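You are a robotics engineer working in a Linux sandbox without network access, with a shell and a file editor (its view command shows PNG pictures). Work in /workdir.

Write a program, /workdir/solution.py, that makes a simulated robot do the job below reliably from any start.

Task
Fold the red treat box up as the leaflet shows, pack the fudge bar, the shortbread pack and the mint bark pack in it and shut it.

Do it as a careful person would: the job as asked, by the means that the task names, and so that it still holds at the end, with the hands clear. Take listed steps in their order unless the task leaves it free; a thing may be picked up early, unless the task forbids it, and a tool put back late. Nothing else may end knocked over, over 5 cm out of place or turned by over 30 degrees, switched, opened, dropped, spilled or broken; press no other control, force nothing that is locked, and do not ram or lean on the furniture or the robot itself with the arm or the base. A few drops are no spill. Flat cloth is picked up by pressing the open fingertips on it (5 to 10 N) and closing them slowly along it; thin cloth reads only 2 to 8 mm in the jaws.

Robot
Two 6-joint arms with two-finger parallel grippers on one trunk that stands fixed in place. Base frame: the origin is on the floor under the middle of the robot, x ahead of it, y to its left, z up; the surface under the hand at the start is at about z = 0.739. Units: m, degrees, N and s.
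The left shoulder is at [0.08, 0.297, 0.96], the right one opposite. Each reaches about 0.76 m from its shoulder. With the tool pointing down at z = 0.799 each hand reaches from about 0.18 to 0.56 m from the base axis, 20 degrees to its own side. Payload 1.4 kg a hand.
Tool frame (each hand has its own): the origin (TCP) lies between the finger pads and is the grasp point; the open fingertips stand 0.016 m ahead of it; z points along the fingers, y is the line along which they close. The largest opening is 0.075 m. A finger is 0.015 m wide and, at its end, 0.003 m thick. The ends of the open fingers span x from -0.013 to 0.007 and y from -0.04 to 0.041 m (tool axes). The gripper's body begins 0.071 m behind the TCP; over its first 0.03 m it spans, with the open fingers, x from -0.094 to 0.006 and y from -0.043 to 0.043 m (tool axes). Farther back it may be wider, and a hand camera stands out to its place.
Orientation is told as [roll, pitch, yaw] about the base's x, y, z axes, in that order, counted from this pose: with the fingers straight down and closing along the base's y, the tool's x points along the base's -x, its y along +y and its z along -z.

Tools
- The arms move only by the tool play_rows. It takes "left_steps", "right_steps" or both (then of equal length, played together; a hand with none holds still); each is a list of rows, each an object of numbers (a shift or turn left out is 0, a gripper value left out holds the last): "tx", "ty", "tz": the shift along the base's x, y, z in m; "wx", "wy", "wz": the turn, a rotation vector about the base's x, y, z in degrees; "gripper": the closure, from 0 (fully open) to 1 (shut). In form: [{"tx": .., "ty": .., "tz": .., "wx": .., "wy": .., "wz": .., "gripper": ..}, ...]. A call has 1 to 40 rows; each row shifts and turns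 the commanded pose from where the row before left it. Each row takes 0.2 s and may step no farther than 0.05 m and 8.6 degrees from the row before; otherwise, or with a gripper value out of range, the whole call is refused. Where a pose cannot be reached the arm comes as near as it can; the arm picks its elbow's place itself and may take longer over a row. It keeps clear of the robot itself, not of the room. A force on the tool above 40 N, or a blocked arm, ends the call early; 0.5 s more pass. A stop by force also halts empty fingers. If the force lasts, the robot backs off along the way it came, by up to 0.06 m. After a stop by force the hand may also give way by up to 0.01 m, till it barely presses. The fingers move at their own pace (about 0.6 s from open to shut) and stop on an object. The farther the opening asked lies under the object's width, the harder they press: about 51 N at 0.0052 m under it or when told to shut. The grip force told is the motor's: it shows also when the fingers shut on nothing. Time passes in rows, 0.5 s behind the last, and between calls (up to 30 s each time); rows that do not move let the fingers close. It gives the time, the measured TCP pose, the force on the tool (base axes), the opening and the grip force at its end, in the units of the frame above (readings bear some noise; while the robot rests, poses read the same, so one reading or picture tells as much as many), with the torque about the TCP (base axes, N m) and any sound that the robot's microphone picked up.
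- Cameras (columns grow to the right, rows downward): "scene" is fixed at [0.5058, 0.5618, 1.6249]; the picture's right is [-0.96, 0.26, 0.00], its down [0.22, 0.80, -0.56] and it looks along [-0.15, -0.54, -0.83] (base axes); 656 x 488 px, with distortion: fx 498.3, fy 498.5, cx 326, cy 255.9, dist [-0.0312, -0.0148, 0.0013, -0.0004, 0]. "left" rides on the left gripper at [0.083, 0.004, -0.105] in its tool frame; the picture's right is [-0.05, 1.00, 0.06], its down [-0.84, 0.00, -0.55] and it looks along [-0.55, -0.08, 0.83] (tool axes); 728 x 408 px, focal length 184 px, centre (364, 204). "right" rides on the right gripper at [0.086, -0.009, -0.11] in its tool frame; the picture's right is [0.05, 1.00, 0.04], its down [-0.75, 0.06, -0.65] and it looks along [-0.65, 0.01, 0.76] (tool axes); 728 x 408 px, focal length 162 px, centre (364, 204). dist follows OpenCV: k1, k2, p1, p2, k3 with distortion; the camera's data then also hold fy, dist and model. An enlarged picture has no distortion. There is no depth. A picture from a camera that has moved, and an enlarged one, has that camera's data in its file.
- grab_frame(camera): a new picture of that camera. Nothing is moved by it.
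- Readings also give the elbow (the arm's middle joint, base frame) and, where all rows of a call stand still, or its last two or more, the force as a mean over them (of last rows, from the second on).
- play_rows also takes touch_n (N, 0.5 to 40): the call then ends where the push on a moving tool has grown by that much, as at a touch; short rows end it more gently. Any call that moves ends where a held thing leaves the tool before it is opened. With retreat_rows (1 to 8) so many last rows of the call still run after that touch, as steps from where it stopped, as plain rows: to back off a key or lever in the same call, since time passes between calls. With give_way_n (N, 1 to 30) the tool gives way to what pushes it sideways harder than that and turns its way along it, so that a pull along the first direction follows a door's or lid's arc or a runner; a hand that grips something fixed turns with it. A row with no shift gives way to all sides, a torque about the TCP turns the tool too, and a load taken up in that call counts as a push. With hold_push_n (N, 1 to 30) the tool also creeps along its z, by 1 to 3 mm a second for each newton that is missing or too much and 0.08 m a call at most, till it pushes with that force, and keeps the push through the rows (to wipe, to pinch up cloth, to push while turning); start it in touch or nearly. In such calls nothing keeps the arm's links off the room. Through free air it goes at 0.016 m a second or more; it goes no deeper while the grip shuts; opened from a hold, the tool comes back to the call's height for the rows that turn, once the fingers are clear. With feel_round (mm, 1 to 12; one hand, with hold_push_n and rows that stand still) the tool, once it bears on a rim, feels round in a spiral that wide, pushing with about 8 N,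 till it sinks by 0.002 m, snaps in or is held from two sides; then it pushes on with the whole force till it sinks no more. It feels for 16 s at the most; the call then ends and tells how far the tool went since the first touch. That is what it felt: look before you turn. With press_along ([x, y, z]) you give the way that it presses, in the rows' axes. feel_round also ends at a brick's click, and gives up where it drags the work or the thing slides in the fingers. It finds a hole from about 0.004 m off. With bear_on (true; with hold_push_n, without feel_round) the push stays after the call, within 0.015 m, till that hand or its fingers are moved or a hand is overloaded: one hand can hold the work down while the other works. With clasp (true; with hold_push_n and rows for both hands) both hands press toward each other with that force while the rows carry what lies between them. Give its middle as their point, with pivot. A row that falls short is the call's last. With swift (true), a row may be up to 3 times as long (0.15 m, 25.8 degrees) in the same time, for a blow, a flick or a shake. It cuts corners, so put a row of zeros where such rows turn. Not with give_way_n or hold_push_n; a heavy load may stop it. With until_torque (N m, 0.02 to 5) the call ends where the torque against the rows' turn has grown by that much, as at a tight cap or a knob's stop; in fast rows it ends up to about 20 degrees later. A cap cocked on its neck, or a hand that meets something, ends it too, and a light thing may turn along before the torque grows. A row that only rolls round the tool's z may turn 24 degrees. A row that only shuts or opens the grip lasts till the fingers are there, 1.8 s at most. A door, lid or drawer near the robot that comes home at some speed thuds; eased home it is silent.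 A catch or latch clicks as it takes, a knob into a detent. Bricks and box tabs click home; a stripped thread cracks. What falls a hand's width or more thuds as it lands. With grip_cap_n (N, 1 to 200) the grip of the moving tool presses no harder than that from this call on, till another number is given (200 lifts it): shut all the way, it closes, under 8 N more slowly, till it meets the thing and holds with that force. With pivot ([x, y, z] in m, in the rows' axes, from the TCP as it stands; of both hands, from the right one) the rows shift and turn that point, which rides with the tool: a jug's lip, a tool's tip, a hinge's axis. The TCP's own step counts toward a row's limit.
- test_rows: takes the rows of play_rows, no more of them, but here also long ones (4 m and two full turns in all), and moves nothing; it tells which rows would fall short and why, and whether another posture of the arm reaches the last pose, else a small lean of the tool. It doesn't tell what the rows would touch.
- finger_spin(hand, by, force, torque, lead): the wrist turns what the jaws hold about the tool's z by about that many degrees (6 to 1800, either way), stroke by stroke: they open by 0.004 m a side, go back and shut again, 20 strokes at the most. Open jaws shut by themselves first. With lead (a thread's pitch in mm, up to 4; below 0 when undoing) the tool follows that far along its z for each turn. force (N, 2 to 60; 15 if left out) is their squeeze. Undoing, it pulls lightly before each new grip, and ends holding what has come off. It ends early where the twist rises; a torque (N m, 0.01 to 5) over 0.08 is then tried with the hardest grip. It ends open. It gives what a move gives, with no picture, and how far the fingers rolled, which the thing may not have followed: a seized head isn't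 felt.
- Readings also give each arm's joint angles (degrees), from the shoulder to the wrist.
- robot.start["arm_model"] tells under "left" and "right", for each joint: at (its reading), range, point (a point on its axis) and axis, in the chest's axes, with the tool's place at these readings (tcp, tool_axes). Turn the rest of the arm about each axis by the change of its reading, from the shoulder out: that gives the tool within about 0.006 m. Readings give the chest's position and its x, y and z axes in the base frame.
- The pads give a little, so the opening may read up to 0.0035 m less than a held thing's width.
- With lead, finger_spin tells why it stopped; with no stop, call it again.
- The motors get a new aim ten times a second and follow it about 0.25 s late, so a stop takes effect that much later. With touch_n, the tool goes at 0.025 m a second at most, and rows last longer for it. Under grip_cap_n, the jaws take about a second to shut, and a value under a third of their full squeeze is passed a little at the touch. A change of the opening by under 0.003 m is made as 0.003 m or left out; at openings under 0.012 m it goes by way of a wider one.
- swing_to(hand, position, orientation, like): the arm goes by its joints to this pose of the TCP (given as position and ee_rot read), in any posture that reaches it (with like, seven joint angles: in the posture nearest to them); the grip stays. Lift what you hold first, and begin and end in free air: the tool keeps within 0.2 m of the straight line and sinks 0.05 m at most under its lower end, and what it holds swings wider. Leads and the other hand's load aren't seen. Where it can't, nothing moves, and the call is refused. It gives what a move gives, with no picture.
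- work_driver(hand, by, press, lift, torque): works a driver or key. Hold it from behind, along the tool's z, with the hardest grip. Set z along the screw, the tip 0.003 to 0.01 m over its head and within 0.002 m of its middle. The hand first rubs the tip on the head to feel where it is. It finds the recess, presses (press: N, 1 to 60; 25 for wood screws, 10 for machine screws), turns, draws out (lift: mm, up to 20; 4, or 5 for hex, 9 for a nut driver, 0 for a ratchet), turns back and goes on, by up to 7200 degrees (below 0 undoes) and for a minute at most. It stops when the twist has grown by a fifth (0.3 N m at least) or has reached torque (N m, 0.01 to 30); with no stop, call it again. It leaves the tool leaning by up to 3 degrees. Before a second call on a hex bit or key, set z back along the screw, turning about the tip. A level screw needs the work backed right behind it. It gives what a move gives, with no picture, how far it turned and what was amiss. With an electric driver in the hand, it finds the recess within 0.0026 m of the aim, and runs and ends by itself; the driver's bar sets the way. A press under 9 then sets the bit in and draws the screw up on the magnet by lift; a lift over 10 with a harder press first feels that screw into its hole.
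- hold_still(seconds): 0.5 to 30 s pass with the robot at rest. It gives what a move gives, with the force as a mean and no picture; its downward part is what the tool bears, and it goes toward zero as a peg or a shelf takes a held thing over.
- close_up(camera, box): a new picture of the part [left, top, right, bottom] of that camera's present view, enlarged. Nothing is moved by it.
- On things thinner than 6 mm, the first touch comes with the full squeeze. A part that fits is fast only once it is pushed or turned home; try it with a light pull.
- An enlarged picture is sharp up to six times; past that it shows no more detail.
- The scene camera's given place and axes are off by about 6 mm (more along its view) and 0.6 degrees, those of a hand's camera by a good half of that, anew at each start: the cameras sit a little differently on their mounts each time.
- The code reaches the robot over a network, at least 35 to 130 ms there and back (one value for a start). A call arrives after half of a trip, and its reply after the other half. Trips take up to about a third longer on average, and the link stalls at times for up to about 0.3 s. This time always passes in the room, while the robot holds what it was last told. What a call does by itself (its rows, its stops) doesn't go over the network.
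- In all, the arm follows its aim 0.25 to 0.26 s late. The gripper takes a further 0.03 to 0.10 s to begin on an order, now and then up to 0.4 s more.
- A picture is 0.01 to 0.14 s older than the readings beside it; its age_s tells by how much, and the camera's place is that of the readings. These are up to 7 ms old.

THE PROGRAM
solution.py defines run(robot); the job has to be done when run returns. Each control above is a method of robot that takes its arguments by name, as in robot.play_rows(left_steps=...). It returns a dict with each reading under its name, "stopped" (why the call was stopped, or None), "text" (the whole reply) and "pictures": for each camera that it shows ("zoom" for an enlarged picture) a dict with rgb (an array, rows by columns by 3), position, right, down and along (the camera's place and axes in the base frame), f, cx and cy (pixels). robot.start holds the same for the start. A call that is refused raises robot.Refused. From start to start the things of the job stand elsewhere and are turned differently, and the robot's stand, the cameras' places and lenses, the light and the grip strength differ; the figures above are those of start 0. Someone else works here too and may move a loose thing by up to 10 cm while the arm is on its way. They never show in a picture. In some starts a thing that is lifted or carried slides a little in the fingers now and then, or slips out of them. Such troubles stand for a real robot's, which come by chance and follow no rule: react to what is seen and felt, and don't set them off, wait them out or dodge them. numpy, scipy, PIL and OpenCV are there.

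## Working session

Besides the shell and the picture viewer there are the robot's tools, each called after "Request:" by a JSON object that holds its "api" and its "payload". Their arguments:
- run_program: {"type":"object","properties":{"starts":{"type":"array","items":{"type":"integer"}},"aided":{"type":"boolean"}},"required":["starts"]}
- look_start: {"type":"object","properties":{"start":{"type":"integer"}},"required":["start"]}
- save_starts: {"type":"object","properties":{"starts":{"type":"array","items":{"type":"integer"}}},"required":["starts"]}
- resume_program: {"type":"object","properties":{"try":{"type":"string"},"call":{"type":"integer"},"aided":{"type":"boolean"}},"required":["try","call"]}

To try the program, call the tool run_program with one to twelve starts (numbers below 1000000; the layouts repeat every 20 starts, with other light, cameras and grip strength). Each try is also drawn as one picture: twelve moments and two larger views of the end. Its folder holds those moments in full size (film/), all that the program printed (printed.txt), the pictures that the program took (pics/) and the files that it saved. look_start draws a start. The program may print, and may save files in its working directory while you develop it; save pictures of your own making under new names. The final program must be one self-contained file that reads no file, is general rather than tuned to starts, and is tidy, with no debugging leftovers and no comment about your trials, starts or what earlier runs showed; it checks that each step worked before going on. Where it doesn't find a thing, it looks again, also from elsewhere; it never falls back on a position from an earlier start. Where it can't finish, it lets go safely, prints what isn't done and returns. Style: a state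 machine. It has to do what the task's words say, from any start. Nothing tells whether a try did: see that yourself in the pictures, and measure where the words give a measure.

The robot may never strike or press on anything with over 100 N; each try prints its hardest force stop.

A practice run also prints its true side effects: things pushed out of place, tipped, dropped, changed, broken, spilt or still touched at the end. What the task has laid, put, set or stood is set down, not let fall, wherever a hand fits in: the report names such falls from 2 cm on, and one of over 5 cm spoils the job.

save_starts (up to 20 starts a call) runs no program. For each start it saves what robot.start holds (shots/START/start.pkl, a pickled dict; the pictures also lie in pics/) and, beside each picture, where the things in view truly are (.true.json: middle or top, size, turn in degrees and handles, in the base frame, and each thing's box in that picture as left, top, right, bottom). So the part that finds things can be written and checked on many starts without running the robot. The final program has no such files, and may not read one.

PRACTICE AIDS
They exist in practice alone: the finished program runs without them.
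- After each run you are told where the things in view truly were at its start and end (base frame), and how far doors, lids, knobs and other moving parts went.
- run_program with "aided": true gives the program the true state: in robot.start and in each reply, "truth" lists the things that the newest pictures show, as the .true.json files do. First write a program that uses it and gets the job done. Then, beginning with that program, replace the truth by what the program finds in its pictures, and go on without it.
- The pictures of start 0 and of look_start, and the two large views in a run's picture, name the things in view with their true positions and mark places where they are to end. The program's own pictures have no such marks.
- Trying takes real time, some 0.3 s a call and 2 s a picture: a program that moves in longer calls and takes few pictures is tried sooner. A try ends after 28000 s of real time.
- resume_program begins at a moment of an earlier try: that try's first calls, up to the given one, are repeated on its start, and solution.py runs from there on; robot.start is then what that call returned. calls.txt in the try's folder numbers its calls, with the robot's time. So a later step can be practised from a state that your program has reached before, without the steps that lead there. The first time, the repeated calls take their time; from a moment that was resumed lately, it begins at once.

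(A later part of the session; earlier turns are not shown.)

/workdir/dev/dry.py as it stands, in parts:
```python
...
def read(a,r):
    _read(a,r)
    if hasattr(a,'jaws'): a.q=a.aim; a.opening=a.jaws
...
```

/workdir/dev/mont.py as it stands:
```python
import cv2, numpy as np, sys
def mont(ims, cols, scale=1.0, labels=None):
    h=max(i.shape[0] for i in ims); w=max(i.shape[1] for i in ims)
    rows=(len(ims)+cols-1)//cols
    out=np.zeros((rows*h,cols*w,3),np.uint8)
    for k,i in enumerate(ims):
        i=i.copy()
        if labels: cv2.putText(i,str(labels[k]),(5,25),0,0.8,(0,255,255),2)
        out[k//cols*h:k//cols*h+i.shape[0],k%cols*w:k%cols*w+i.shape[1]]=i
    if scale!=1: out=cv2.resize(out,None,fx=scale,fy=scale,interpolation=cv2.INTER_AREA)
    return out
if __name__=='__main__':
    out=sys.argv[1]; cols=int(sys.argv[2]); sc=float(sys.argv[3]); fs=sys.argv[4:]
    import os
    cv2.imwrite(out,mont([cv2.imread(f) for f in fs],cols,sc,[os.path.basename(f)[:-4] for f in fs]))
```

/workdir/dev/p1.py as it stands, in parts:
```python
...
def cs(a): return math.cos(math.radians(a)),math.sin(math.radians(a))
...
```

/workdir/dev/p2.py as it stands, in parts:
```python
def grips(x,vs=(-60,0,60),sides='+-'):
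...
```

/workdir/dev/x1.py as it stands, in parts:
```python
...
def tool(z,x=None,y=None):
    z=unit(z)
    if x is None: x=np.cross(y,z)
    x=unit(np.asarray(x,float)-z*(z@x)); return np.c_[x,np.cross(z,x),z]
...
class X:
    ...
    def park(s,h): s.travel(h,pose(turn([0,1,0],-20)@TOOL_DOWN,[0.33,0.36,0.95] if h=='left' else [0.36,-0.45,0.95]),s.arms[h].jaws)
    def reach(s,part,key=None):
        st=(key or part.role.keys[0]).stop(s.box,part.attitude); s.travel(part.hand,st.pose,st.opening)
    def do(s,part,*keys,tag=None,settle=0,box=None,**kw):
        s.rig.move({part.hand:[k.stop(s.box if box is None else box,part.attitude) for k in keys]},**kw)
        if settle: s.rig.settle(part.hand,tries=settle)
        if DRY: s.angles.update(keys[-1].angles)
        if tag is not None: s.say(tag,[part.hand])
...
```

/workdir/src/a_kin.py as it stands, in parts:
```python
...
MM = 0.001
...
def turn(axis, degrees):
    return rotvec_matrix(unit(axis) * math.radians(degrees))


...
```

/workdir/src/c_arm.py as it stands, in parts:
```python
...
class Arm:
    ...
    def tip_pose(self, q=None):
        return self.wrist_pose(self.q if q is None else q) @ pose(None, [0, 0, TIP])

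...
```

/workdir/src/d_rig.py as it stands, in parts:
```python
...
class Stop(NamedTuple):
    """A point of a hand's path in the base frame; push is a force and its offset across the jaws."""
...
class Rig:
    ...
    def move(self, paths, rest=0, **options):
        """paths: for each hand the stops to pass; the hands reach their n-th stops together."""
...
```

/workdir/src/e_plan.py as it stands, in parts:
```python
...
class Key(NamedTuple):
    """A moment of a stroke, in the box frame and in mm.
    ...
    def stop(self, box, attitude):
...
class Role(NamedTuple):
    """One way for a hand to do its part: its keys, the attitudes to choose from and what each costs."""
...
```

```bash
cd /workdir && cat src/d_rig.py src/e_plan.py
```

```text
class Trouble(Exception):
    """A step did not go as planned."""


class Stop(NamedTuple):
    """A point of a hand's path in the base frame; push is a force and its offset across the jaws."""
    pose: np.ndarray
    opening: float
    push: np.ndarray = np.zeros(4)
    speed: float = 0.08


class Rig:
    """Moves both arms along fingertip paths, making up for their errors and their friction."""
    ROW_S = 0.2
    JAW_RATE = 0.06

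    def __init__(self, robot):
        self.robot = robot
        self.arms = {hand: Arm(hand, robot.start) for hand in HANDS}
        self.reply = robot.start
        self.heard = ''

    def move(self, paths, rest=0, **options):
        """paths: for each hand the stops to pass; the hands reach their n-th stops together."""
        last = {hand: Stop(arm.tip_pose(arm.aim), arm.jaws, arm.push) for hand, arm in self.arms.items()}
        tracks = {hand: [] for hand in paths}
        for stops in zip(*paths.values()):
            seconds = 0.0
            for hand, stop in zip(paths, stops):
                way = gap(last[hand].pose, stop.pose)
                seconds = max(seconds, np.linalg.norm(way[:3]) / stop.speed, np.linalg.norm(way[3:]) * 0.12 / stop.speed,
                              abs(stop.opening - last[hand].opening) / self.JAW_RATE,
                              np.linalg.norm(stop.push - last[hand].push) / 30)
            count = max(1, math.ceil(seconds / self.ROW_S - 0.05))
            for hand, stop in zip(paths, stops):
                A, last[hand] = last[hand], stop
                for s in np.arange(1, count + 1) / count:
                    q, room = self.arms[hand].joints_for(blend(A.pose, stop.pose, s))
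                    if room < 0:
                        raise Trouble(f'the {hand} hand cannot reach {np.round(stop.pose[:3, 3], 3).tolist()}')
                    tracks[hand].append((q, A.opening + s * (stop.opening - A.opening), A.push + s * (stop.push - A.push)))
        self.play(tracks, rest, **options)

    def swing(self, hand, route, opening):
        """Through joint space by way of the given joint angles."""
        arm = self.arms[hand]
        track = []
        for a, b in zip([arm.aim] + list(route), route):
            pace = np.abs(b - a) / np.radians([30, 25, 25, 40, 45, 60])
            track += list(np.linspace(a, b, math.ceil(pace.max() / self.ROW_S) + 2)[1:])
        self.play({hand: [(q, opening, np.zeros(4)) for q in track]}, rest=1)

    def play(self, tracks, rest=0, leads=None, **options):
        """tracks: for each hand and row the joint angles, the opening and the push."""
        steps = {hand: [] for hand in tracks}
        for hand, track in tracks.items():
            arm = self.arms[hand]
            for q, opening, push in track:
                arm.lead = arm.lag(q) * np.tanh((q - arm.aim) / math.radians(0.08)) if leads is None else leads[hand]
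                sent = np.clip(q + arm.lead + arm.strain(q, push[:3], push[3]), arm.chain.low + 0.005, arm.chain.high - 0.005)
                before, arm.commanded = arm.commanded, arm.chain.forward(sent)
                arm.aim, arm.jaws, arm.push = q, opening, push
                steps[hand].append((gap(before, arm.commanded) * np.repeat([1, 180 / math.pi], 3), opening))
        rows = {hand: [] for hand in tracks}
        for together in zip(*steps.values()):
            parts = math.ceil(max(max(np.linalg.norm(s[:3]) / 0.049, np.linalg.norm(s[3:]) / 8.5, 1) for s, _ in together))
            for hand, (step, opening) in zip(steps, together):
                row = dict(zip(('tx', 'ty', 'tz', 'wx', 'wy', 'wz'), (step / parts).tolist()))
                rows[hand] += [dict(row, gripper=float(np.clip(1 - opening / FULL_OPENING, 0, 1)))] * parts
        self.send({hand: rows[hand] + [{'tx': 0.0}] * rest for hand in rows}, **options)

    def send(self, rows, **options):
        for first in range(0, max(map(len, rows.values())), 40):
            self.reply = self.robot.play_rows(
                **{hand + '_steps': rows[hand][first:first + 40] for hand in rows}, **options)
            for arm in self.arms.values():
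                arm.read(self.reply)
            extra = [l for l in self.reply['text'].split('\n') if not l.startswith(('left_', 'right_', 'time', 'chest', 'stops so')) and 'joints allow' not in l]  # DEV
            if extra: P('NOTE', [e[:88] for e in extra])  # DEV
            if self.reply['stopped'] or 'out of reach' in self.reply['text']:
                for hand in rows:
                    arm = self.arms[hand]
                    arm.commanded, arm.aim, arm.push = arm.reading, arm.q, np.zeros(4)
                raise Trouble('a hand fell short of its path')

    def settle(self, hand, within=0.0015, tries=4):
        """Nudges the joints against their friction till the fingertips are where they were sent."""
        arm = self.arms[hand]
        for _ in range(tries):
            if np.linalg.norm(gap(arm.tip_pose(), arm.tip_pose(arm.aim))[:3]) < within:
                break
            error = arm.aim - arm.q
            sign = np.sign(error) * (np.abs(error) > np.radians([0.07, 0.07, 0.07, 0.12, 0.15, 0.4]))
            lead = sign * np.maximum(sign * (arm.lead + error), 0.85 * arm.lag(arm.q))
            self.play({hand: [(arm.aim, arm.jaws, arm.push)]}, rest=1, leads={hand: lead})


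def build_hand():
    """The hand as spheres in the fingertip frame (mm): centre, radius and which jaw moves it."""
    spheres = []
    for height, count in ((1, 2), (10, 2), (20, 3), (32, 4), (45, 4), (58, 4), (74, 5)):
        radius = np.interp(height, [0, 27, 66], [1.2, 3, 11.5])
        heel = np.interp(height, [0, 50, 72], [-5, -50, -92])
        for x in np.linspace(7 - radius, heel + radius, count):
            spheres += [(x, jaw * radius, -height, radius, jaw) for jaw in (-1, 1)]
    spheres += [(x, y, -102, 17, 0) for x in (-8, -44, -80) for y in (-42, -14, 14, 42)]
    spheres += [(-44, 0, -145, 32, 0), (20, 0, -135, 10, 0), (55, 0, -135, 10, 0), (92, 0, -132, 18, 0)]
    return np.array(spheres)


HAND_SPHERES = build_hand()


class Block(NamedTuple):
    """A cuboid that the arms keep clear of."""
    pose: np.ndarray
    half: np.ndarray


def panel_blocks(box, angles, leave_out=()):
    blocks = []
    for name, T in panel_poses(angles).items():
        if name not in leave_out:
            low, high = np.min(PANELS[name][3], axis=0), np.max(PANELS[name][3], axis=0)
            blocks.append(Block(box @ T @ pose(None, np.r_[low + high, 0] * MM / 2), np.r_[high - low, 3] * MM / 2))
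    return blocks


def arm_spheres(arm, q, opening, bare=0.0):
    """Centres and radii of spheres that cover hand, wrist and forearm, but for `bare` mm of the fingers."""
    hand = HAND_SPHERES[-HAND_SPHERES[:, 2] >= bare]
    local = hand[:, :3] * MM + np.outer(hand[:, 4], [0, opening / 2, 0])
    tip = arm.tip_pose(q)
    ends = limb_ends(arm.chain, q)
    limbs = np.concatenate([ends[..., 5:7, 0, :], ends[..., 3:9, 1, :][..., [0, 2, 4], :],
                            np.linspace(ends[..., 8, 0, :], ends[..., 8, 1, :], 5, axis=-2)], axis=-2)
    true_from_read = tip @ pose(None, [0, 0, -TIP]) @ inverse(arm.chain.forward(q))
    return (np.concatenate([apply(tip, local), apply(true_from_read, limbs)], axis=-2),
            np.r_[hand[:, 3] * MM, np.full(limbs.shape[-2], 0.038)])


def block_clearance(centres, radii, blocks):
    least = np.full(centres.shape[:-2], 1.0)
    for block in blocks:
        beyond = np.abs((centres - block.pose[:3, 3]) @ block.pose[:3, :3]) - block.half
        distance = np.sqrt((np.maximum(beyond, 0) ** 2).sum(axis=-1))
        least = np.minimum(least, (distance - radii).min(axis=-1))
    return least


def attitudes(tilts, yaw_step=15, headings=12):
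    """Attitudes of the hand: leaning by the given angles to all sides, and turned about its own axis."""
    result = []
    for tilt in tilts:
        for heading in np.arange(headings if tilt else 1) * 2 * math.pi / headings:
            lean = turn([math.cos(heading), math.sin(heading), 0], tilt)
            result += list(lean @ spin(2, np.radians(np.arange(0, 360, yaw_step))) @ TOOL_DOWN)
    return np.array(result)


def overhang(R, direction):
    """By how many degrees the leading edge of the shut fingers leans toward a level direction."""
    edges = R @ np.array([(x, y, -27) for x in (-24, 0) for y in (-3.7, 3.7)]).T
    return np.degrees(np.arctan2(np.asarray(direction) @ edges, UP @ edges)).max(axis=-1)


class Key(NamedTuple):
    """A moment of a stroke, in the box frame and in mm.

    at: where the fingertip is; that is the middle between the two, unless `other` gives the direction
    from the working finger to the other one. turned: the hand's turn from its chosen attitude.
    angles: the creases that differ at this moment from what they are before the stroke."""
    at: tuple
    opening: float = 0.0
    force: tuple = (0, 0, 0)
    turned: np.ndarray = np.eye(3)
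    other: tuple = (0, 0, 0)
    angles: dict = {}
    speed: float = 0.06
    squeeze: float = 0.0

    def stop(self, box, attitude):
        R = self.turned @ attitude
        offset = -np.sign(R[..., 1] @ self.other) * self.opening * MM / 2
        place = np.asarray(self.at) * MM - R[..., 1] * offset[..., None]
        force = np.broadcast_to(box[:3, :3] @ self.force, offset.shape + (3,))
        return Stop(box @ pose(R, place), max(self.opening - self.squeeze, 0) * MM,
                    np.concatenate([force, offset[..., None]], -1), self.speed)


class Role(NamedTuple):
    """One way for a hand to do its part: its keys, the attitudes to choose from and what each costs."""
    keys: list
    attitudes: np.ndarray
    cost: np.ndarray = 0.0
    touches: tuple = ()
    bare: float = 15.0


class Part(NamedTuple):
    """A role as given to a hand."""
    hand: str
    attitude: np.ndarray
    role: Role
    merit: float
    limbs: np.ndarray


def shortfall(margin, enough):
    """Cost of a margin: none where it is enough, and growing steeply as it goes to zero."""
    return np.where(margin > 0, 10 * np.maximum(1 - margin / enough, 0) ** 2, np.inf)


class Planner:
    """Chooses hands and attitudes for strokes, and finds free ways between them."""

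    def __init__(self, arms, world):
        self.arms, self.world = arms, world
        self.random = np.random.default_rng(0)
        self.why = []  # DEV

    def parts(self, hand, role, states, keep=40):
        """The best attitudes for a role; states are the crease angles to keep clear of at each key."""
        arm, world = self.arms[hand], self.world
        R, cost = role.attitudes, np.broadcast_to(role.cost, len(role.attitudes))
        margins, limbs = np.ones((len(R), 4)), np.zeros((len(R), 0, len(LIMBS), 2, 3))
        for key, key_states in zip(role.keys, states):
            stop = key.stop(world.box, R)
            q, room = arm.joints_for(stop.pose)
            both = np.stack([q, q + arm.strain(q, stop.push[:, :3], stop.push[:, 3])], axis=1)
            room = np.minimum(room, np.minimum(both - arm.chain.low, arm.chain.high - both).min(axis=(1, 2)))
            ends = limb_ends(arm.chain, both)
            margins[:, :2] = np.minimum(margins[:, :2], np.c_[room - 0.035, trunk_clearance(ends).min(axis=1) - 0.004])
            fit = (margins > 0).all(axis=1)
            if not fit.any(): self.why.append((hand, I(key.at), (margins > 0).sum(0), (margins[np.argmax((margins * [0.15, 1, 1, 1]).min(1))] * [57, 1e3, 1e3, 1e3]).round()))  # DEV
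            R, cost, q, margins = R[fit], cost[fit], q[fit], margins[fit]
            limbs = np.concatenate([limbs, ends], axis=1)[fit]
            if not fit.any():
                return []
            spheres = arm_spheres(arm, q, key.opening * MM, role.bare)
            upper = arm_spheres(arm, q, key.opening * MM, 50)
            for angles in key_states:
                angles = {**world.angles, **angles}
                card = np.minimum(block_clearance(*spheres, panel_blocks(world.box, angles, role.touches) + [world.table]),
                                  block_clearance(*upper, panel_blocks(world.box, angles, set(PANELS) - set(role.touches))))
                margins[:, 2] = np.minimum(margins[:, 2], card - 0.002)
            things = block_clearance(*arm_spheres(arm, q, key.opening * MM), world.obstacles())
            margins[:, 3] = np.minimum(margins[:, 3], things - 0.003)
        cost = cost + shortfall(margins, np.array([0.15, 0.02, 0.010, 0.02])).sum(axis=1)
        order = [i for i in np.argsort(cost) if np.isfinite(cost[i])]
        if not order: self.why.append((hand, I(key.at), (margins > 0).sum(0), (margins[np.argmax((margins * [0.15, 1, 1, 1]).min(1))] * [57, 1e3, 1e3, 1e3]).round()))  # DEV
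        order = order[:keep // 2] + order[keep // 2:4 * keep:7]
        return [Part(hand, R[i], role, -cost[i], limbs[i]) for i in order]

    def solo(self, roles, hands=HANDS):
        parts = [part for hand in hands for role in roles
                 for part in self.parts(hand, role, [[key.angles] for key in role.keys], keep=2)]
        if not parts:
            raise Trouble('no hand can do this from where it stands')
        return max(parts, key=lambda part: part.merit)

    def duet(self, works, holds):
        """A part for one hand that works and one for the other, which holds at its last key meanwhile."""
        best, pair = -np.inf, None
        states = [key.angles for key in works[0].keys]
        states = [s for i, s in enumerate(states) if s not in states[:i]]
        for worker, holder in (HANDS, HANDS[::-1]):
            working = [part for role in works for part in self.parts(worker, role, [[key.angles] for key in role.keys])]
            holding = [part for role in holds if working
                       for part in self.parts(holder, role, [[{}]] * (len(role.keys) - 1) + [states])]
            if not holding:
                continue
            merits = np.array([part.merit for part in holding])
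            held = np.array([part.limbs[-2:] for part in holding])
            for work in sorted(working, key=lambda part: -part.merit):
                hopeful = np.flatnonzero(work.merit + merits > best)
                if not len(hopeful):
                    break
                moving = work.limbs.reshape(-1, 2, *work.limbs.shape[1:])
                apart = np.ones(len(hopeful))
                for limbs in moving[::-1]:
                    apart = np.minimum(apart, arms_clearance(held[hopeful], limbs).min(axis=1))
                    hopeful, apart = hopeful[apart > 0.012], apart[apart > 0.012]
                merit = work.merit + merits[hopeful] - shortfall(apart - 0.012, 0.03)
                if len(merit) and merit.max() > best:
                    best, pair = merit.max(), (work, holding[hopeful[merit.argmax()]])
        if pair is None:
            raise Trouble('the hands cannot both reach their places')
        return pair

    def clearance(self, hand, q, opening, load=0.0):
        """How far joint angles keep an arm, and a ball of radius `load` at its fingertips, from all else."""
        arm, other = self.arms[hand], self.arms[HANDS[hand == 'left']]
        ends = limb_ends(arm.chain, q)
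        centres, radii = arm_spheres(arm, q, opening)
        radii = np.r_[max(radii[0], load), radii[1:]]
        blocks = panel_blocks(self.world.box, self.world.angles) + [self.world.table] + self.world.obstacles()
        margins = [block_clearance(centres, radii, blocks), trunk_clearance(ends) + 0.008]
        for held in (other.aim, other.chain.solve(other.commanded)[0]):
            margins.append(arms_clearance(ends, limb_ends(other.chain, held)) - 0.004)
        return np.min(margins, axis=0)

    def route(self, hand, goal, opening, load=0.0):
        """Joint angles to pass on a free way to the goal."""
        arm = self.arms[hand]
        ends = np.array([arm.aim, goal])
        wanted = min(0.02, self.clearance(hand, ends, opening, load).min() - 0.003)
        routes = ends[None]
        for spread in (0.15, 0.3, 0.5, 0.7, 0.7, 0.7):
            routes = routes[np.argsort(np.abs(np.diff(routes, axis=1)).sum(axis=(1, 2)))]
            for samples in (3, 24):
                ways = np.linspace(routes[:, :-1], routes[:, 1:], samples, axis=2)
                routes = routes[self.clearance(hand, ways, opening, load).min(axis=(1, 2)) >= wanted][:12]
            if len(routes):
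                return routes[0, 1:]
            shares = np.sort(self.random.uniform(0, 1, (150, 2, 1)), axis=1)
            noise = self.random.normal(0, spread, (150, 1, 6)) + self.random.normal(0, spread / 2, (150, 2, 6))
            vias = ends[0] + shares * (goal - ends[0]) + noise - spread * np.array([0, 0.5, 0.5, 0, 0, 0])
            vias = np.clip(vias, arm.chain.low + [0.1, 0.1, 0.6, 0.1, 0.35, 0.1], arm.chain.high - [0.1, 0.1, 0.1, 0.1, 0.35, 0.1])
            routes = np.concatenate([np.tile(ends[:1], (150, 1, 1)), vias, np.tile(ends[1:], (150, 1, 1))], axis=1)
        raise Trouble(f'the {hand} hand has no free way')
```

```bash
cd /workdir && cat dev/x1.py dev/p1.py dev/p2.py dev/e10.py dev/e12.py dev/e13.py dev/go.sh dev/show.sh dev/mk.py dev/dry.py dev/L.py dev/calvals.py
```

```text
import pickle, json, collections, time
np.set_printoptions(precision=1, suppress=True, linewidth=200)
OUT=open('out.txt','w')
def P(*a): print(' '.join(' '.join(str(x).split()) for x in a),file=OUT,flush=True)
def I(v): return '('+' '.join('%d'%round(k) for k in v)+')'
TN={'front wall':'front','wall top':'top','inner wall':'inner','back wall':'back','lid':'lid','lid flap':'flap'}
for a_,s_ in (('right','+'),('left','-')):
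    TN.update({a_+' side':'side'+s_,a_+' front ear':'front ear'+s_,a_+' back ear':'back ear'+s_,a_+' lid wing':'wing'+s_})
def tool(z,x=None,y=None):
    z=unit(z)
    if x is None: x=np.cross(y,z)
    x=unit(np.asarray(x,float)-z*(z@x)); return np.c_[x,np.cross(z,x),z]
def mm(*a): return np.array(a,float)*MM
class X:
    def __init__(s,robot):
        st=robot.start; s.robot=robot; s.angles=collections.defaultdict(float); s.box=None; s.tilt=0; s.packs={}; s.shown={}; s.keep={}
        if 'RES' in globals():
            robot.start=START0; s.rig=Rig(robot); robot.start=st
            s.rig.reply=r=robot.hold_still(seconds=0.5); D=pickle.loads(RES); s.angles.update(D['angles']); s.box=D['box']; s.keep=D['keep']; s.packs=D['packs']
            for h,a in s.rig.arms.items(): a.read(r); a.commanded,a.aim,a.jaws,a.push=D[h]
        else: s.rig=Rig(robot)
        for h in HANDS: s.rig.arms[h].errors=np.array(CAL[h][0])
        s.sc=View(START0['pictures']['scene']); s.take(st); s.n=0; s.arms=s.rig.arms
        s.table=Block(pose(None,[0.5,0,0.7385-0.1]),np.array([1,1,0.1])); s.planner=Planner(s.arms,s)
    def obstacles(s): return [Block(pose(turn(UP,2),[0.72,0.13,0.87]),mm(70,190,140))]+[Block(T,mm(51,21,10)) for T in s.packs.values()]
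    def take(s,r):
        T={t['name']:t for t in r.get('truth',[])}; s.seen=[]
        for n,t in T.items():
            if n[14:] in TN: s.angles[TN[n[14:]]]=t['now']; s.seen.append(TN[n[14:]])
            if n in('fudge bar','shortbread pack','mint bark pack'): s.packs[n]=pose(turn(UP,t['yaw']),t['centre'])
        if 'red treat box' in T:
            t=T['red treat box']; s.box=pose(turn(UP,t['yaw']),t['centre']); s.tilt=t['tilt']
            K={'front wall':(0,-91.6),'back wall':(0,91.6),'left side':(-86.5,0),'right side':(86.5,0)}
            if abs(s.angles['back'])<2: K['lid']=(0,140.7)
            if abs(s.angles['back'])<2 and abs(s.angles['lid'])<2: K.update({'lid flap':(0,313.8),'left lid wing':(-82.1,227.6),'right lid wing':(82.1,227.6)})
            K={k:v for k,v in K.items() if 'red treat box '+k in T}
            if len(K)>=2:
                A=np.array([(0,0)]+list(K.values()))*MM; Bq=np.array([t['centre'][:2]]+[T['red treat box '+k]['pivot'][:2] for k in K])
                a0=A-A.mean(0);b0=Bq-Bq.mean(0); R=turn(UP,np.degrees(np.arctan2((a0[:,0]*b0[:,1]-a0[:,1]*b0[:,0]).sum(),(a0*b0).sum())))
                s.box=pose(R,np.r_[Bq.mean(0)-R[:2,:2]@A.mean(0),0.74])
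            s.box[2,3]=0.74
    def say(s,tag,hands=(),full=False):
        s.take(s.rig.reply); B=s.box
        o=[f"{tag}"]
        for h in hands:
            a=s.rig.arms[h]; o+=[h[0].upper()+I(apply(inverse(B),a.tip_pose()[:3,3])*1000),'e'+I(B[:3,:3].T@gap(a.tip_pose(a.aim),a.tip_pose())[:3]*1000),'F'+I(B[:3,:3].T@a.force)]+['o%.1f/%.0fN'%(a.opening*1000,s.rig.reply[h+'_gripper_force'])]*int(0.001<a.opening<0.073)
        o+=['box'+I(np.r_[B[:2,3]*1000,np.degrees(np.arctan2(B[1,0],B[0,0]))])]+[f'tilt{s.tilt}']*(s.tilt!=0)
        for k,v in s.angles.items():
            if abs(v-s.shown.get(k,0))>1.4 or (full and abs(v)>1): o.append(f"{k}={v:.0f}"+('' if k in s.seen else '?')); s.shown[k]=v
        P(*o)
    def travel(s,h,T,opening):
        q,room=s.arms[h].joints_for(T)
        if room<0: raise Trouble('no IK %s'%np.degrees(q))
        s.rig.swing(h,s.planner.route(h,q,opening),opening)
    def park(s,h): s.travel(h,pose(turn([0,1,0],-20)@TOOL_DOWN,[0.33,0.36,0.95] if h=='left' else [0.36,-0.45,0.95]),s.arms[h].jaws)
    def reach(s,part,key=None):
        st=(key or part.role.keys[0]).stop(s.box,part.attitude); s.travel(part.hand,st.pose,st.opening)
    def do(s,part,*keys,tag=None,settle=0,box=None,**kw):
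        s.rig.move({part.hand:[k.stop(s.box if box is None else box,part.attitude) for k in keys]},**kw)
        if settle: s.rig.settle(part.hand,tries=settle)
        if DRY: s.angles.update(keys[-1].angles)
        if tag is not None: s.say(tag,[part.hand])
    def duet(s,w,h=None,hands=HANDS,quiet=False):
        t=time.time(); s.planner.why=[]
        try: r=s.planner.duet(w,h) if h else [s.planner.solo(w,hands)]
        except Trouble:
            for y in s.planner.why[:12]: P('plan why',*y)
            raise
        if quiet: return r
        P('plan %.1fs'%(time.time()-t),*[f'{p.hand} at{I(p.role.keys[-1].at)} z{I(p.attitude[:,2]*100)} x{I(p.attitude[:,0]*100)} {p.merit:.1f};' for p in r]); return r
    def snap(s,name,cam='scene',p=(0,0,20),size=0.3):
        if cam=='scene':
            Pw=apply(s.box,mm(*p)); c=s.sc.project(Pw); h=size*s.sc.focal[0]/np.linalg.norm(Pw-s.sc.pose[:3,3])/2
            r=s.robot.close_up(camera='scene',box=[float(x) for x in (max(0,c[0]-h*1.34),max(0,c[1]-h),min(656,c[0]+h*1.34),min(488,c[1]+h))]); pic=r['pictures']['zoom']
        else: r=s.robot.grab_frame(camera=cam); pic=r['pictures'][cam]
        s.take(r); s.n+=1
        cv2.imwrite(f's{s.n:02d}_{name}.png',pic['rgb'][...,::-1])
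        pickle.dump((cam,pic,s.box,dict(s.angles),s.seen,{h:(a.q,a.opening) for h,a in s.rig.arms.items()}),open(f's{s.n:02d}_{name}.pkl','wb'))
    def mark(s,name):
        pickle.dump({'t':s.rig.reply['time'],'angles':dict(s.angles),'box':s.box,'keep':s.keep,'packs':s.packs,**{h:(a.commanded,a.aim,a.jaws,a.push) for h,a in s.rig.arms.items()}},open(f'mark_{name}.pkl','wb'))
DRY=False
def run(robot):
    x=X(robot)
    try: main(x)
    except Trouble as e:
        P('TROUBLE',e)
        if DRY: raise
        x.say('at',HANDS,True); x.snap('trouble')

def crease(u,v,out): return pose(turn(UP,out),[u,v,0])
def cs(a): return math.cos(math.radians(a)),math.sin(math.radians(a))
HOLD=attitudes((0,15,30,42))
def holds(points,force=22):
    return [Role([Key((u,v,75)),Key((u,v,10)),Key((u,v,2),force=(0,0,-force),speed=0.02)],HOLD,c+3*(1+HOLD[:,2,2])) for u,v,c in points]
def hold(x,part):
    k=part.role.keys; x.reach(part); x.do(part,k[1],k[2]._replace(force=(0,0,-3)),k[2],tag='hold')
def unhold(x,part):
    k=part.role.keys; x.do(part,k[2]._replace(force=(0,0,0)),k[1],k[0])
def fold_round(x,name,C,L,a0,top,T=33,dmax=99,iron=()):
    Rc=C[:3,:3]; out=Rc[:,0]; d=min(68-L*cs(a0)[0]-1.5*cs(a0)[1],L-3,dmax); flat=a0<7; t0=-3 if flat else -1
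    Pr,Pin,cap=(22,5,12) if flat else (18,1,7); slip=np.zeros(3); B=x.box.copy()
    def key(z,f=(0,0),tilt=t0,th=a0,speed=0.04,w=75,sq=0):
        return Key(apply(C,[-d,0,z])+slip,w,Rc@[f[0],0,f[1]],turn(-Rc[:,1],tilt),out,{name:th},speed,sq)
    if d*cs(T)[1]<17: top=min(top,86+T)
    if d>40 and iron: top=140
    w_end=(d*cs(top)[1]+3)/cs(top-T)[1] if top>90+T else d*cs(T)[0]+L*cs(top-T)[0]+1.5
    h=L*cs(a0-t0)[1]-d*cs(t0)[1]
    def strut(t):
        th=t+math.degrees(math.asin(min(1,(h+d*cs(t)[1])/L))); w=np.clip(d*cs(t)[0]+L*cs(th-t)[0],w_end,75)
        return key(1.5,(-Pin,-Pr),t,th,0.02 if a0<35 else 0.04,w,min(12,w-w_end))
    down=[key(62,tilt=5),key(8,speed=0.08),key(1.5,(0,-3),speed=0.02),key(1.5,(0,-Pr)),key(1.5,(-Pin,-Pr))]
    up=[strut(t) for t in (t0,T/2,T)]
    R=np.array([tool([0,0,-1],y=sg*out)@turn([0,1,0],-l) for sg in (1,-1) for l in (0,10,20,30)])
    work,=x.duet([Role([down[0],down[-1],up[-1],key(1.5,(-4,-Pr),T,top,w=w_end)],R,np.tile([0,0.5,1.5,4],2),(name,'inner','top'))],quiet=a0>2)
    arm=x.arms[work.hand]; log=[]
    def inner():
        M=inverse(B)@arm.tip_pose(); return (M[:3,3]-M[:3,1]*np.sign(M[:3,1]@out)*arm.opening/2)/MM*[1,1,0]
    def note(): x.take(x.rig.reply); log.append('%.0f/%.0f:%.0f F%.0f'%(arm.opening/MM,x.rig.reply[work.hand+'_gripper_force'],x.angles[name]+x.angles['top']*(name=='inner'),np.linalg.norm(arm.force)))
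    x.reach(work); x.do(work,down[1],settle=2)
    try:
        x.do(work,*down[2:],box=B); p0=inner(); x.do(work,up[0],grip_cap_n=cap,rest=4,box=B); note()
        x.do(work,*up[1:],box=B,rest=1); note(); last=1
        while (w_end+3)*MM<arm.opening<last-0.004 and a0>14:
            slip=inner()-p0; last=arm.opening
            w=max(last/MM-12,w_end); x.do(work,key(1.5,(-Pin,-Pr),T,top,w=w+3,sq=4),rest=3,box=B); note()
        if d>40 and iron:
            M=inverse(B)@arm.tip_pose(); w=arm.opening/MM; slip=inner()-p0; q=np.array([-d+w*cs(T)[0]+slip@out,w*cs(T)[1]]); r=np.linalg.norm(q)
            def ik(a,t,f,w,r=r): return Key(apply(C,[r*cs(a)[0],0,r*cs(a)[1]+1.5]),w,(0,0,-f),turn(-Rc[:,1],t),-out,{name:a},0.03)
            a1=math.degrees(math.atan2(q[1],q[0])); log.append('r%.0f a%.0f'%(r,a1))
            x.do(work,ik(a1+3,20,8,w+10),ik(145,5,9,45),box=B,grip_cap_n=200); note()
            for f in iron: x.do(work,ik(160,3,f,45),box=B,rest=1); note()
            x.snap('iron',work.hand)
            x.do(work,ik(145,3,5,45),ik(120,3,0,60,r+3),ik(80,3,0,60,35),ik(60,3,0,60,40),ik(72,3,0,60,70),box=B); x.say(' | '.join(log)); x.angles[name]=max(x.angles[name],90*DRY); return work.hand
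    except Trouble as e: log.append('STOP')
    slip=inner()-p0; M=inverse(B)@arm.tip_pose(); t=math.degrees(math.asin(M[2,1]*np.sign(M[:3,1]@out)))
    x.do(work,key(1.5,(0,-10),t),key(1.5,(0,-8),8,speed=0.08),key(1.5,(0,0),8),key(62,tilt=8,speed=0.08),grip_cap_n=200,box=B)
    x.say(f'd{d:.0f} w{w_end:.0f} '+' | '.join(log)+' slip'+I(slip@Rc[:,:2]))
    if DRY: x.angles[name]=min(0.64*(top-18),a0*2+18)
    return work.hand
def fold(x,name,C,L,goal=90,enough=None,**k):
    for i in range(7):
        a=x.angles[name]+x.angles['top']*(name=='inner')
        if a>(enough or goal-5): break
        h=fold_round(x,name,C,L,a,min(goal/0.64+24,172),**k)
    x.park(h)
PUSH=attitudes((0,12,24,36))
def drag(x,goal,name='side-',v=60):
    D=inverse(x.box)@pose(turn(UP,goal[2]),[goal[0],goal[1],x.box[2,3]]); B=x.box.copy()
    F=panel_poses(x.angles)[name]; sg=1 if name[-1]=='+' else -1
    def key(s,r,w,lift=0,speed=0.06):
        T=blend(np.eye(4),D,s); return Key(apply(T@F,mm(sg*(86.5+r),v,0))/MM+UP*lift,w,turned=T[:3,:3],speed=speed)
    k=[key(0,75,30),key(0,28,30),key(0,28,0),key(0,28,0,3),key(0.5,28,0,3),key(1,28,0,3),key(1,28,0),key(1,28,30),key(1,75,30)]
    R=np.array([F[:3,:3]@tool([-sg,0,0],y=[0,0,s_])@turn([0,1,0],l) for s_ in (1,-1) for l in (0,15,-15,30,-30)])
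    work,=x.duet([Role([k[0],k[1],k[5],k[-1]],R,np.tile([0,1,1,3,3],2),tuple(PANELS))])
    x.reach(work); x.do(work,k[1],settle=1); x.do(work,k[2],grip_cap_n=200,rest=2,tag='grip'); x.do(work,*k[3:7],box=B,tag='dragged'); x.do(work,*k[7:],box=B,tag='free')
    if DRY: x.box=B@D; x.robot.start['truth'].clear()
    x.park(work.hand)

def grips(x,vs=(-60,0,60),sides='+-'):
    roles=[]
    for sd in sides:
        name='side'+sd; sg=int(sd+'1'); F=panel_poses(x.angles)[name]
        R=np.array([F[:3,:3]@tool([-sg,0,0],y=[0,0,s_])@turn([0,1,0],l) for s_ in (1,-1) for l in (0,15,-15,30,-30,-45)])
        for v in vs:
            def key(r,w): return Key(apply(F,mm(sg*(86.5+r),v,0))/MM,w)
            roles.append(Role([key(72,30),key(27,30),key(27,0)],R,np.tile([0,0.5,0.5,2,2,4],2),(name,'front ear'+sd,'back ear'+sd)))
    return roles
def take(x,part):
    k=part.role.keys; x.reach(part); x.do(part,k[1],settle=1); x.do(part,k[2],grip_cap_n=30,rest=3,tag='grip'); x.keep['hold']=(part.hand,k[0].stop(x.box,part.attitude).pose)
def let_go(x):
    h,T=x.keep['hold']; a=x.arms[h]; x.rig.move({h:[Stop(a.tip_pose(a.aim),0.03),Stop(T,0.03)]},grip_cap_n=200); x.park(h)
def ear(x,name,top=146):
    su=int(name[-1]+'1'); sv=-1 if name[0]=='f' else 1; a0=x.angles[name]
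    def key(a,up=0,now=None,speed=0.05):
        F=panel_poses({**x.angles,name:a})[name]; return Key(apply(F,mm(su*113,sv*128,-6))/MM+UP*up,angles={name:a if now is None else now},speed=speed)
    arc=[key(a) for a in np.linspace(a0,top,7)]; k=[key(a0-35,45,a0),key(a0-35,0,a0)]+arc+[key(115),key(85),key(62,0,80),key(62,45,80)]
    n=panel_poses({**x.angles,name:top})[name][:3,2]; o=overhang(PUSH,unit(n*[1,1,0])); ok=o<12
    work,hd=x.duet([Role(k[:2]+arc[3::3]+k[-1:],PUSH[ok],(4*(1+PUSH[:,2,2]))[ok],(name,))],grips(x,(-sv*60,0)))
    take(x,hd); x.reach(work); B=x.box.copy(); x.do(work,*k[1:9],rest=1,tag='top'); x.do(work,*k[9:],box=B); x.park(work.hand); let_go(x); x.say('rest')
def wall_point(th,b,r,w=0): return apply(panel_poses({'front':th,'top':b/2,'inner':b/2})['inner'],mm(0,-147.5-r,w))/MM
def front(x,u=0):
    b0=x.angles['top']+x.angles['inner']; th0=x.angles['front']; U=np.array([u,0,0])
    def key(p,t=-28,w=0,f=(0,0),th=0,b=0,speed=0.03,sq=0): return Key(p+U,w,(0,*f),turn([-1,0,0],t),(0,-1,0),{'front':th,'top':b/2,'inner':b/2},speed,sq)
    def edge(th,b,lap):
        p=wall_point(th,b,47,-1.5)+[0,-3+lap*0.45,-lap]; p[2]=max(p[2],-1); return key(p,th=th,b=b)
    def face(th,b,r,**k): return key(wall_point(th,b,r,-4),th=th,b=b,**k)
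    down=[key(np.array([0,-206,45.]),b=b0),key(np.array([0,-206,0.]),b=b0)]
    rise=[key(np.array([0,-178,1.]),f=(2,0),b=30),face(4,32,18,f=(1,0)),face(18,34,25),face(35,36,30),face(55,40,32),face(75,46,32),face(90,55,32)]
    roll=[face(90,75,33,w=36,f=(2,0)),face(90,100,34,w=46,f=(2,0)),face(90,125,35,w=42,t=-22,f=(1,-2)),face(90,150,35,w=30,t=-10,f=(0,-2)),key(np.array([0,-83.,16]),0,10,th=90,b=180,sq=10)]
    free=[key(np.array([0,-75.,16]),0,26,th=90,b=180),key(np.array([0,-75.,75]),0,26,th=90,b=180,speed=0.06)]
    R=np.array([tool([0,0,-1],y=[0,sg,0])@turn([0,1,0],-l) for sg in (1,-1) for l in (0,10,20)])
    work,hd=x.duet([Role([down[0],down[1],rise[-1],roll[1],roll[-1],free[-1]],R,np.tile([0,0.5,1.5],2),('front','top','inner','front ear+','front ear-'))],grips(x,(60,20)))
    take(x,hd); x.reach(work); B=x.box.copy(); x.do(work,down[1],settle=2,tag='down')
    for i in (0,2,4): x.do(work,*rise[i:i+2+(i==4)],box=B,tag='rise')
    x.snap('up',p=(0,-80,30),size=0.25)
    for k in roll[:-1]: x.do(work,k,box=B,tag='roll')
    x.snap('roll',p=(0,-80,30),size=0.25)
    x.do(work,roll[-1],box=B,rest=4,tag='pinch'); x.do(work,*free,box=B); x.park(work.hand); let_go(x); x.say('rest',full=True)

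def main(x):
    for h in HANDS: x.park(h)
    fold(x,'side-',crease(-86.5,0,180),49,goal=90,enough=78)
    x.mark('far')
    drag(x,(0.40,0.0,-180))
    fold(x,'side+',crease(86.5,-30,0),49,goal=90,enough=78)
    x.snap('end'); x.mark('sides')

def main(x):
    x.park(fold_round(x,'side+',crease(86.5,-30,0),49,67,160,iron=(12,18,24)))
    drag(x,(0.38,-0.03,-180),'side+')
    x.park(fold_round(x,'side-',crease(-86.5,0,180),49,79,160,T=42,iron=(12,18,24)))
    x.snap('sides'); x.say('end',full=True); x.mark('sides')

def main(x):
    front(x); x.snap('front',p=(0,-80,30),size=0.25); x.mark('front')
#!/bin/bash
cd /workdir; python3 dev/mk.py "$@"; python3 dev/dry.py 2>&1 | grep -E '^plan|^call|^Trouble|^dry|Error|line .* in run' | cut -c1-200
#!/bin/bash
cd /workdir; R=$(ls -d runs/* | tail -1); echo $R; cat $R/out.txt; ls $R/s[0-9]*.png >/dev/null 2>&1 && python3 dev/mont.py dev/a.png ${1:-3} ${2:-0.7} $R/s[0-9]*.png; true
import sys,glob,pickle,json,numpy as np
src=''.join(open(f).read() for f in sorted(glob.glob('/workdir/src/[a-f]*.py')))
st=pickle.load(open('/workdir/shots/1/start.pkl','rb')); st.pop('text')
for p in st['pictures'].values():
    sh=p['rgb'].shape
    for k in list(p): p[k]=p[k].tolist() if isinstance(p[k],np.ndarray) and k!='rgb' else p[k]
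    p['rgb']=f'@@np.zeros({sh},np.uint8)@@'
src+=open('/workdir/dev/calvals.py').read()+'START0='+repr(st).replace("'@@",'').replace("@@'",'')+'\n'
if len(sys.argv)>2:
    R=glob.glob(f'/workdir/runs/{sys.argv[2]}*')[0]; b=open(f'{R}/mark_{sys.argv[3]}.pkl','rb').read(); m=pickle.loads(b); src+='RES='+repr(b)+'\n'
    print(R,[l for l in open(R+'/calls.txt') if abs(float(l.split()[1])-m['t'])<0.11 and 'play' in l])
src+=open('/workdir/dev/x1.py').read()
for e in sys.argv[1].split(','): src+=open(f'/workdir/dev/{e}.py').read()
open('/workdir/solution.py','w').write(src)
"dry run of solution.py (experiments): kinematics and clearance only"
import pickle,os,sys,numpy as np
os.makedirs('/tmp/dry',exist_ok=True); os.chdir('/tmp/dry'); G={'__name__':'__main__'}; exec(compile(open('/workdir/solution.py').read(),'/workdir/solution.py','exec'),G); os.chdir('/tmp/dry')
from scipy.spatial.transform import Rotation
class R:
    def __init__(s):
        s.start=pickle.load(open('/workdir/shots/1/start.pkl','rb')); s.start['truth']=[{'name':'red treat box','centre':[0.365,0.037,0.74],'yaw':-179,'tilt':0}]
        s.A={h:G['Arm'](h,s.start) for h in G['HANDS']}; s.T={h:pickle.loads(G['RES'])[h][0] if 'RES' in G else a.reading.copy() for h,a in s.A.items()}; s.n=0; s.w=[9,9,9]
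    def play_rows(s,**k):
        s.n+=1; w=[9,9,9]
        for i in range(max(len(k.get(h+'_steps',[])) for h in s.T)):
            for h in s.T:
                if h+'_steps' in k:
                    r=k[h+'_steps'][i]; s.T[h][:3,3]+=[r.get(a,0) for a in('tx','ty','tz')]; s.T[h][:3,:3]=G['rotvec_matrix'](np.radians([r.get(a,0) for a in('wx','wy','wz')]))@s.T[h][:3,:3]
            Q={h:s.A[h].chain.solve(s.T[h]) for h in s.T}; E=[G['limb_ends'](s.A[h].chain,Q[h][0]) for h in s.T]
            w=np.minimum(w,[min(q[1] for q in Q.values()),G['arms_clearance'](*E),min(G['trunk_clearance'](e) for e in E)])
        if w[0]<0.02 or w[1]<0.01 or w[2]<0.003: print('call',s.n,'room %.1f deg arms %.0f trunk %.0f'%(w[0]*57.3,w[1]*1000,w[2]*1000))
        r=dict(s.start,stopped=None,text='time')
        for h,T in s.T.items(): r[h+'_position']=T[:3,3].tolist(); r[h+'_ee_rot']=Rotation.from_matrix(T[:3,:3]@G['TOOL_DOWN']).as_euler('xyz',degrees=True).tolist()
        return r
    def hold_still(s,**k): return s.play_rows(left_steps=[{}])
    def close_up(s,**k): return {'pictures':{'zoom':s.start['pictures']['scene']}}
    def grab_frame(s,**k): return s.start
_read=G['Arm'].read
def read(a,r):
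    _read(a,r)
    if hasattr(a,'jaws'): a.q=a.aim; a.opening=a.jaws
G['Arm'].read=read
r_=R(); G['DRY']=True
if 'RES' in G: r_.start['truth']=[]
try: G['run'](r_); print('dry ok')
finally: print(*[l for l in open('/tmp/dry/out.txt') if l.startswith('plan')],sep='',end='')
import sys,glob,pickle,json
sys.path.insert(0,'/workdir/dev')
from mont import mont
for f in sorted(glob.glob('/workdir/src/*.py')): exec(compile(open(f).read(),f,'exec'))
np.set_printoptions(precision=2, suppress=True, linewidth=200)
POSES=pickle.load(open('/workdir/dev/poses.pkl','rb'))
def true_box(k):
    c,a=POSES[k%20]; return pose(turn(UP,np.degrees(a)),c)

CAL={'right': ([0.0027050707468603825, 0.0024443716452809774, -0.0022964839681305954, 9.607961957451937e-05, -0.011392607909568322, -1.2814437165673112e-05, -0.00014303189575473716, 0.00011988617495734604, -0.003222008308126136, 0.002586473038222033, 0.010402196284614095, -0.006015067613661668, 1.3753994691192942e-24, 0.00039403105471900015, 0.0023317807424509257, 0.007237146868310777, 0.00928622908257863, 0.011346299226769684, -0.003078709064638091, 0.003929762245690531, 0.000736967174207204, 0.0023867086483263097, -0.0022742258913857165, -0.0017214473578536973, 0.0, 0.0, 0.0, 0.0, 0.0, 0.0], [0.0027286406361381626, -0.003807438821210899, -0.00015718423923578439]), 'left': ([0.003663359088836389, 0.001399421688133918, -0.0029613153215414523, -0.0012755140402749211, -0.028407231833233664, 0.000951746993434607, -0.01105970352899055, 0.00790539826666573, -8.718863248845714e-06, 0.0072031194577148565, -0.03597123341123328, 0.022864165375400723, -3.331094341156448e-24, 0.001254534301093289, 0.0009533215260777387, 0.009831585739608654, 0.01328688305748899, 0.009934900555748695, -0.003845088658181111, -0.0034235881779281045, 0.005999854479381063, 0.007983031819020625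, 0.0008587886704346675, -0.009005639374854872, 0.0, 0.0, 0.0, 0.0, 0.0, 0.0], [0.0035371512206754897, 0.004002100904007222, -0.006069816478300656])}
```

Request:
{"api": "resume_program", "payload": {"try": "033_start1", "call": 119, "aided": true}}

```text
start 1: the program ran to its end; ended at 286 s after 16 calls; force stops 0; side effects: none; picture: runs/036_start1/film.png
truly, at the start (base frame, m): red treat box middle [0.365, 0.037, 0.74], turned -179.0 degrees; fudge bar middle [0.206, 0.441, 0.749], turned -117.0 degrees; red treat box inside top [0.365, 0.035, 0.742], turned -179.0 degrees; shortbread pack middle [0.525, 0.138, 0.748], turned -92.0 degrees; mint bark pack middle [0.586, -0.322, 0.748], turned 9.0 degrees; red treat box wall top middle [0.363, 0.181, 0.74], turned to -0.0 degrees (shut 90.0, open 0.0); red treat box front wall middle [0.363, 0.153, 0.74], turned to -0.0 degrees (shut 90.0, open 0.0); red treat box inner wall middle [0.362, 0.208, 0.74], turned to 0.0 degrees (shut 90.0, open 0.0); red treat box right front ear middle [0.252, 0.153, 0.74], turned to -0.0 degrees (shut 90.0, open 0.0); red treat box left front ear middle [0.474, 0.156, 0.74], turned to -0.0 degrees (shut 90.0, open 0.0); red treat box right back ear middle [0.255, -0.081, 0.74], turned to 0.0 degrees (shut 90.0, open 0.0); red treat box right side middle [0.253, 0.035, 0.74], turned to 0.0 degrees (shut 90.0, open 0.0); red treat box back wall middle [0.366, -0.08, 0.74], turned to -0.0 degrees (shut 90.0, open 0.0); red treat box left side middle [0.476, 0.038, 0.74], turned to 0.0 degrees (shut 90.0, open 0.0); red treat box right lid wing middle [0.267, -0.195, 0.74], turned to 0.0 degrees (shut 90.0, open 0.0); red treat box lid middle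 [0.368, -0.191, 0.74], turned to 0.0 degrees (shut 90.0, open 0.0)
truly, at the end (base frame, m): red treat box middle [0.439, -0.004, 0.74], turned 178.0 degrees; fudge bar middle [0.206, 0.441, 0.749], turned -117.0 degrees; red treat box inside top [0.439, -0.006, 0.742], turned 178.0 degrees; shortbread pack middle [0.552, 0.138, 0.748], turned -87.0 degrees; mint bark pack middle [0.586, -0.322, 0.748], turned 9.0 degrees; red treat box lid flap middle [0.428, -0.338, 0.74], turned to 0.0 degrees (shut 90.0, open 0.0); red treat box right lid wing middle [0.33, -0.231, 0.74], turned to 0.1 degrees (shut 90.0, open 0.0); red treat box lid middle [0.432, -0.231, 0.74], turned to 0.0 degrees (shut 90.0, open 0.0); red treat box right back ear middle [0.34, -0.117, 0.763], turned to 0.1 degrees (shut 90.0, open 0.0); red treat box right front ear middle [0.348, 0.116, 0.763], turned to 0.3 degrees (shut 90.0, open 0.0); red treat box inner wall middle [0.445, 0.167, 0.74], turned to -0.0 degrees (shut 90.0, open 0.0); red treat box left lid wing middle [0.533, -0.238, 0.74], turned to 0.1 degrees (shut 90.0, open 0.0); red treat box wall top middle [0.444, 0.14, 0.74], turned to -0.0 degrees (shut 90.0, open 0.0); red treat box back wall middle [0.435, -0.121, 0.74], turned to -0.0 degrees (shut 90.0, open 0.0); red treat box front wall middle [0.443, 0.112, 0.74], turned to 0.1 degrees (shut 90.0, open 0.0); red treat box left back ear middle [0.526, -0.123, 0.764], turned to 0.0 degrees (shut 90.0, open 0.0)
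truly, parts that move: red treat box wall top turns from 90 (shut) to 0 (open) degrees: -0 at the start, -0 to -0 on the way, -0 at the end; red treat box front wall turns from 90 (shut) to 0 (open) degrees: -0 at the start, -0 to 0.1 on the way, 0.1 at the end; red treat box inner wall turns from 90 (shut) to 0 (open) degrees: 0 at the start, 0 to 0 on the way, -0 at the end; red treat box right front ear turns from 90 (shut) to 0 (open) degrees: -0 at the start, -0 to 0.3 on the way, 0.3 at the end; red treat box left front ear turns from 90 (shut) to 0 (open) degrees: -0 at the start, -0 to 3.6 on the way, 3.6 at the end; red treat box right back ear turns from 90 (shut) to 0 (open) degrees: 0 at the start, 0 to 0.1 on the way, 0.1 at the end; red treat box right side turns from 90 (shut) to 0 (open) degrees: 0 at the start, 0 to 124.7 on the way, 69.3 at the end; red treat box back wall turns from 90 (shut) to 0 (open) degrees: -0 at the start, -0 to -0 on the way, -0 at the end
```

```bash
cd /workdir && dev/show.sh 3 0.6
```

```text
runs/036_start1
52/0:78 F22 | 35/0:125 F18 | r27 a135 | 45/0:96 F7 | 45/0:95 F12 | 45/0:95 F20 | 45/0:95 F25 box(439 -4 178) front ear-=4 side+=69 side-=79
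plan why left (169 91 70) [2 0 2 2] [ 6. -7. 21. 224.]
plan why right (169 91 70) [3 0 3 3] [ 17. -2. 11. 162.]
TROUBLE no hand can do this from where it stands
at L(121 -360 210) e(1 0 0) F(-6 -1 2) o60.5/0N R(99 359 208) e(1 0 -2) F(-5 0 4) o29.9/0N box(439 -4 178) front ear-=4? side+=69? side-=79?
```

View /workdir/dev/a.png

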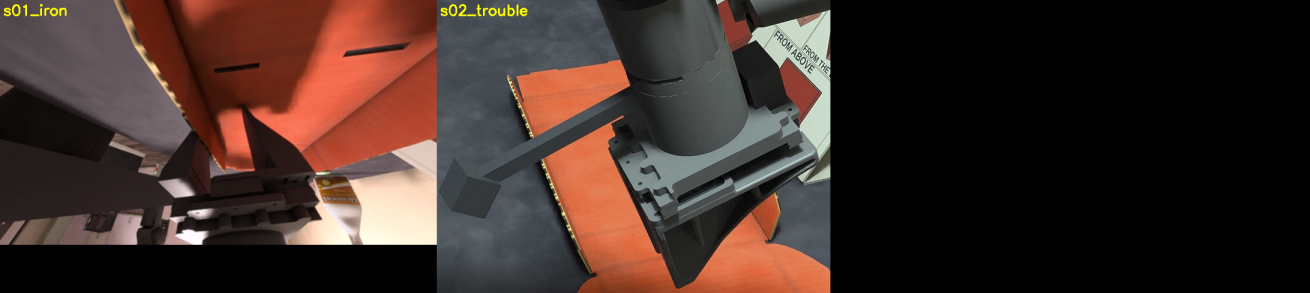

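```bash
cd /workdir
python3 - <<'E'
import re
s=open('dev/p1.py').read()
a=s.index("        if d>40 and iron:\n"); b=s.index("    except Trouble as e: log")
s=s[:a]+s[b:]
s=s.replace("    if d>40 and iron: top=140\n","").replace(",iron=()","")
open('dev/p1.py','w').write(s)
s=open('dev/p2.py').read()
a=s.index("def grips"); b=s.index("def ear")
s=s[:a]+'''def grips(x,vs=(-60,0,60),sides='+-'):
    roles=[]
    for sd in sides:
        name='side'+sd; sg=int(sd+'1'); w=min(75,22+2*49*abs(cs(x.angles[name])[0]))
        R=np.array([tool([0,0,-1],y=[s_,0,0])@turn([0,1,0],l) for s_ in (1,-1) for l in (0,15,-15,30,-30,-45)])
        for v in vs:
            u=sg*86.5
            roles.append(Role([Key((u,v,75),w),Key((u,v,24),w),Key((u,v,24),angles={name:90}),Key((u,v,24),force=(0,0,-12),angles={name:90})],R,np.tile([0,0.5,0.5,2,2,4],2),(name,'front ear'+sd,'back ear'+sd)))
    return roles
def take(x,part):
    k=part.role.keys; x.reach(part); x.do(part,k[1],settle=2); B=x.box.copy(); x.do(part,k[2],grip_cap_n=200,rest=3); x.do(part,k[3],box=B,tag='grip'); x.keep['hold']=(part.hand,k[0].stop(B,part.attitude).pose,k[0].opening*MM)
def let_go(x):
    h,T,w=x.keep['hold']; a=x.arms[h]; x.rig.move({h:[Stop(a.tip_pose(a.aim),0),Stop(a.tip_pose(a.aim),w),Stop(T,w)]},grip_cap_n=200); x.park(h)
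'''+s[b:]
s=s.replace("grips(x,(60,20)))","grips(x,(60,20),min('+-',key=lambda s:x.angles['side'+s])))")
open('dev/p2.py','w').write(s)
s=open('dev/x1.py').read()
s=s.replace("[0.33,0.36,0.95] if h=='left'","[0.27,0.50,0.93] if h=='left'")
open('dev/x1.py','w').write(s)
E
dev/go.sh p1,p2,e13 034 ears
```

```text
/workdir/runs/034_start1 ['166 376.0 s play_rows\n']
dry ok
plan 0.1s left at(0 -75 75) z(0 0 -100) x(100 0 0) -0.0; right at(86 60 24) z(0 -50 -87) x(0 87 -50) -2.0;
```

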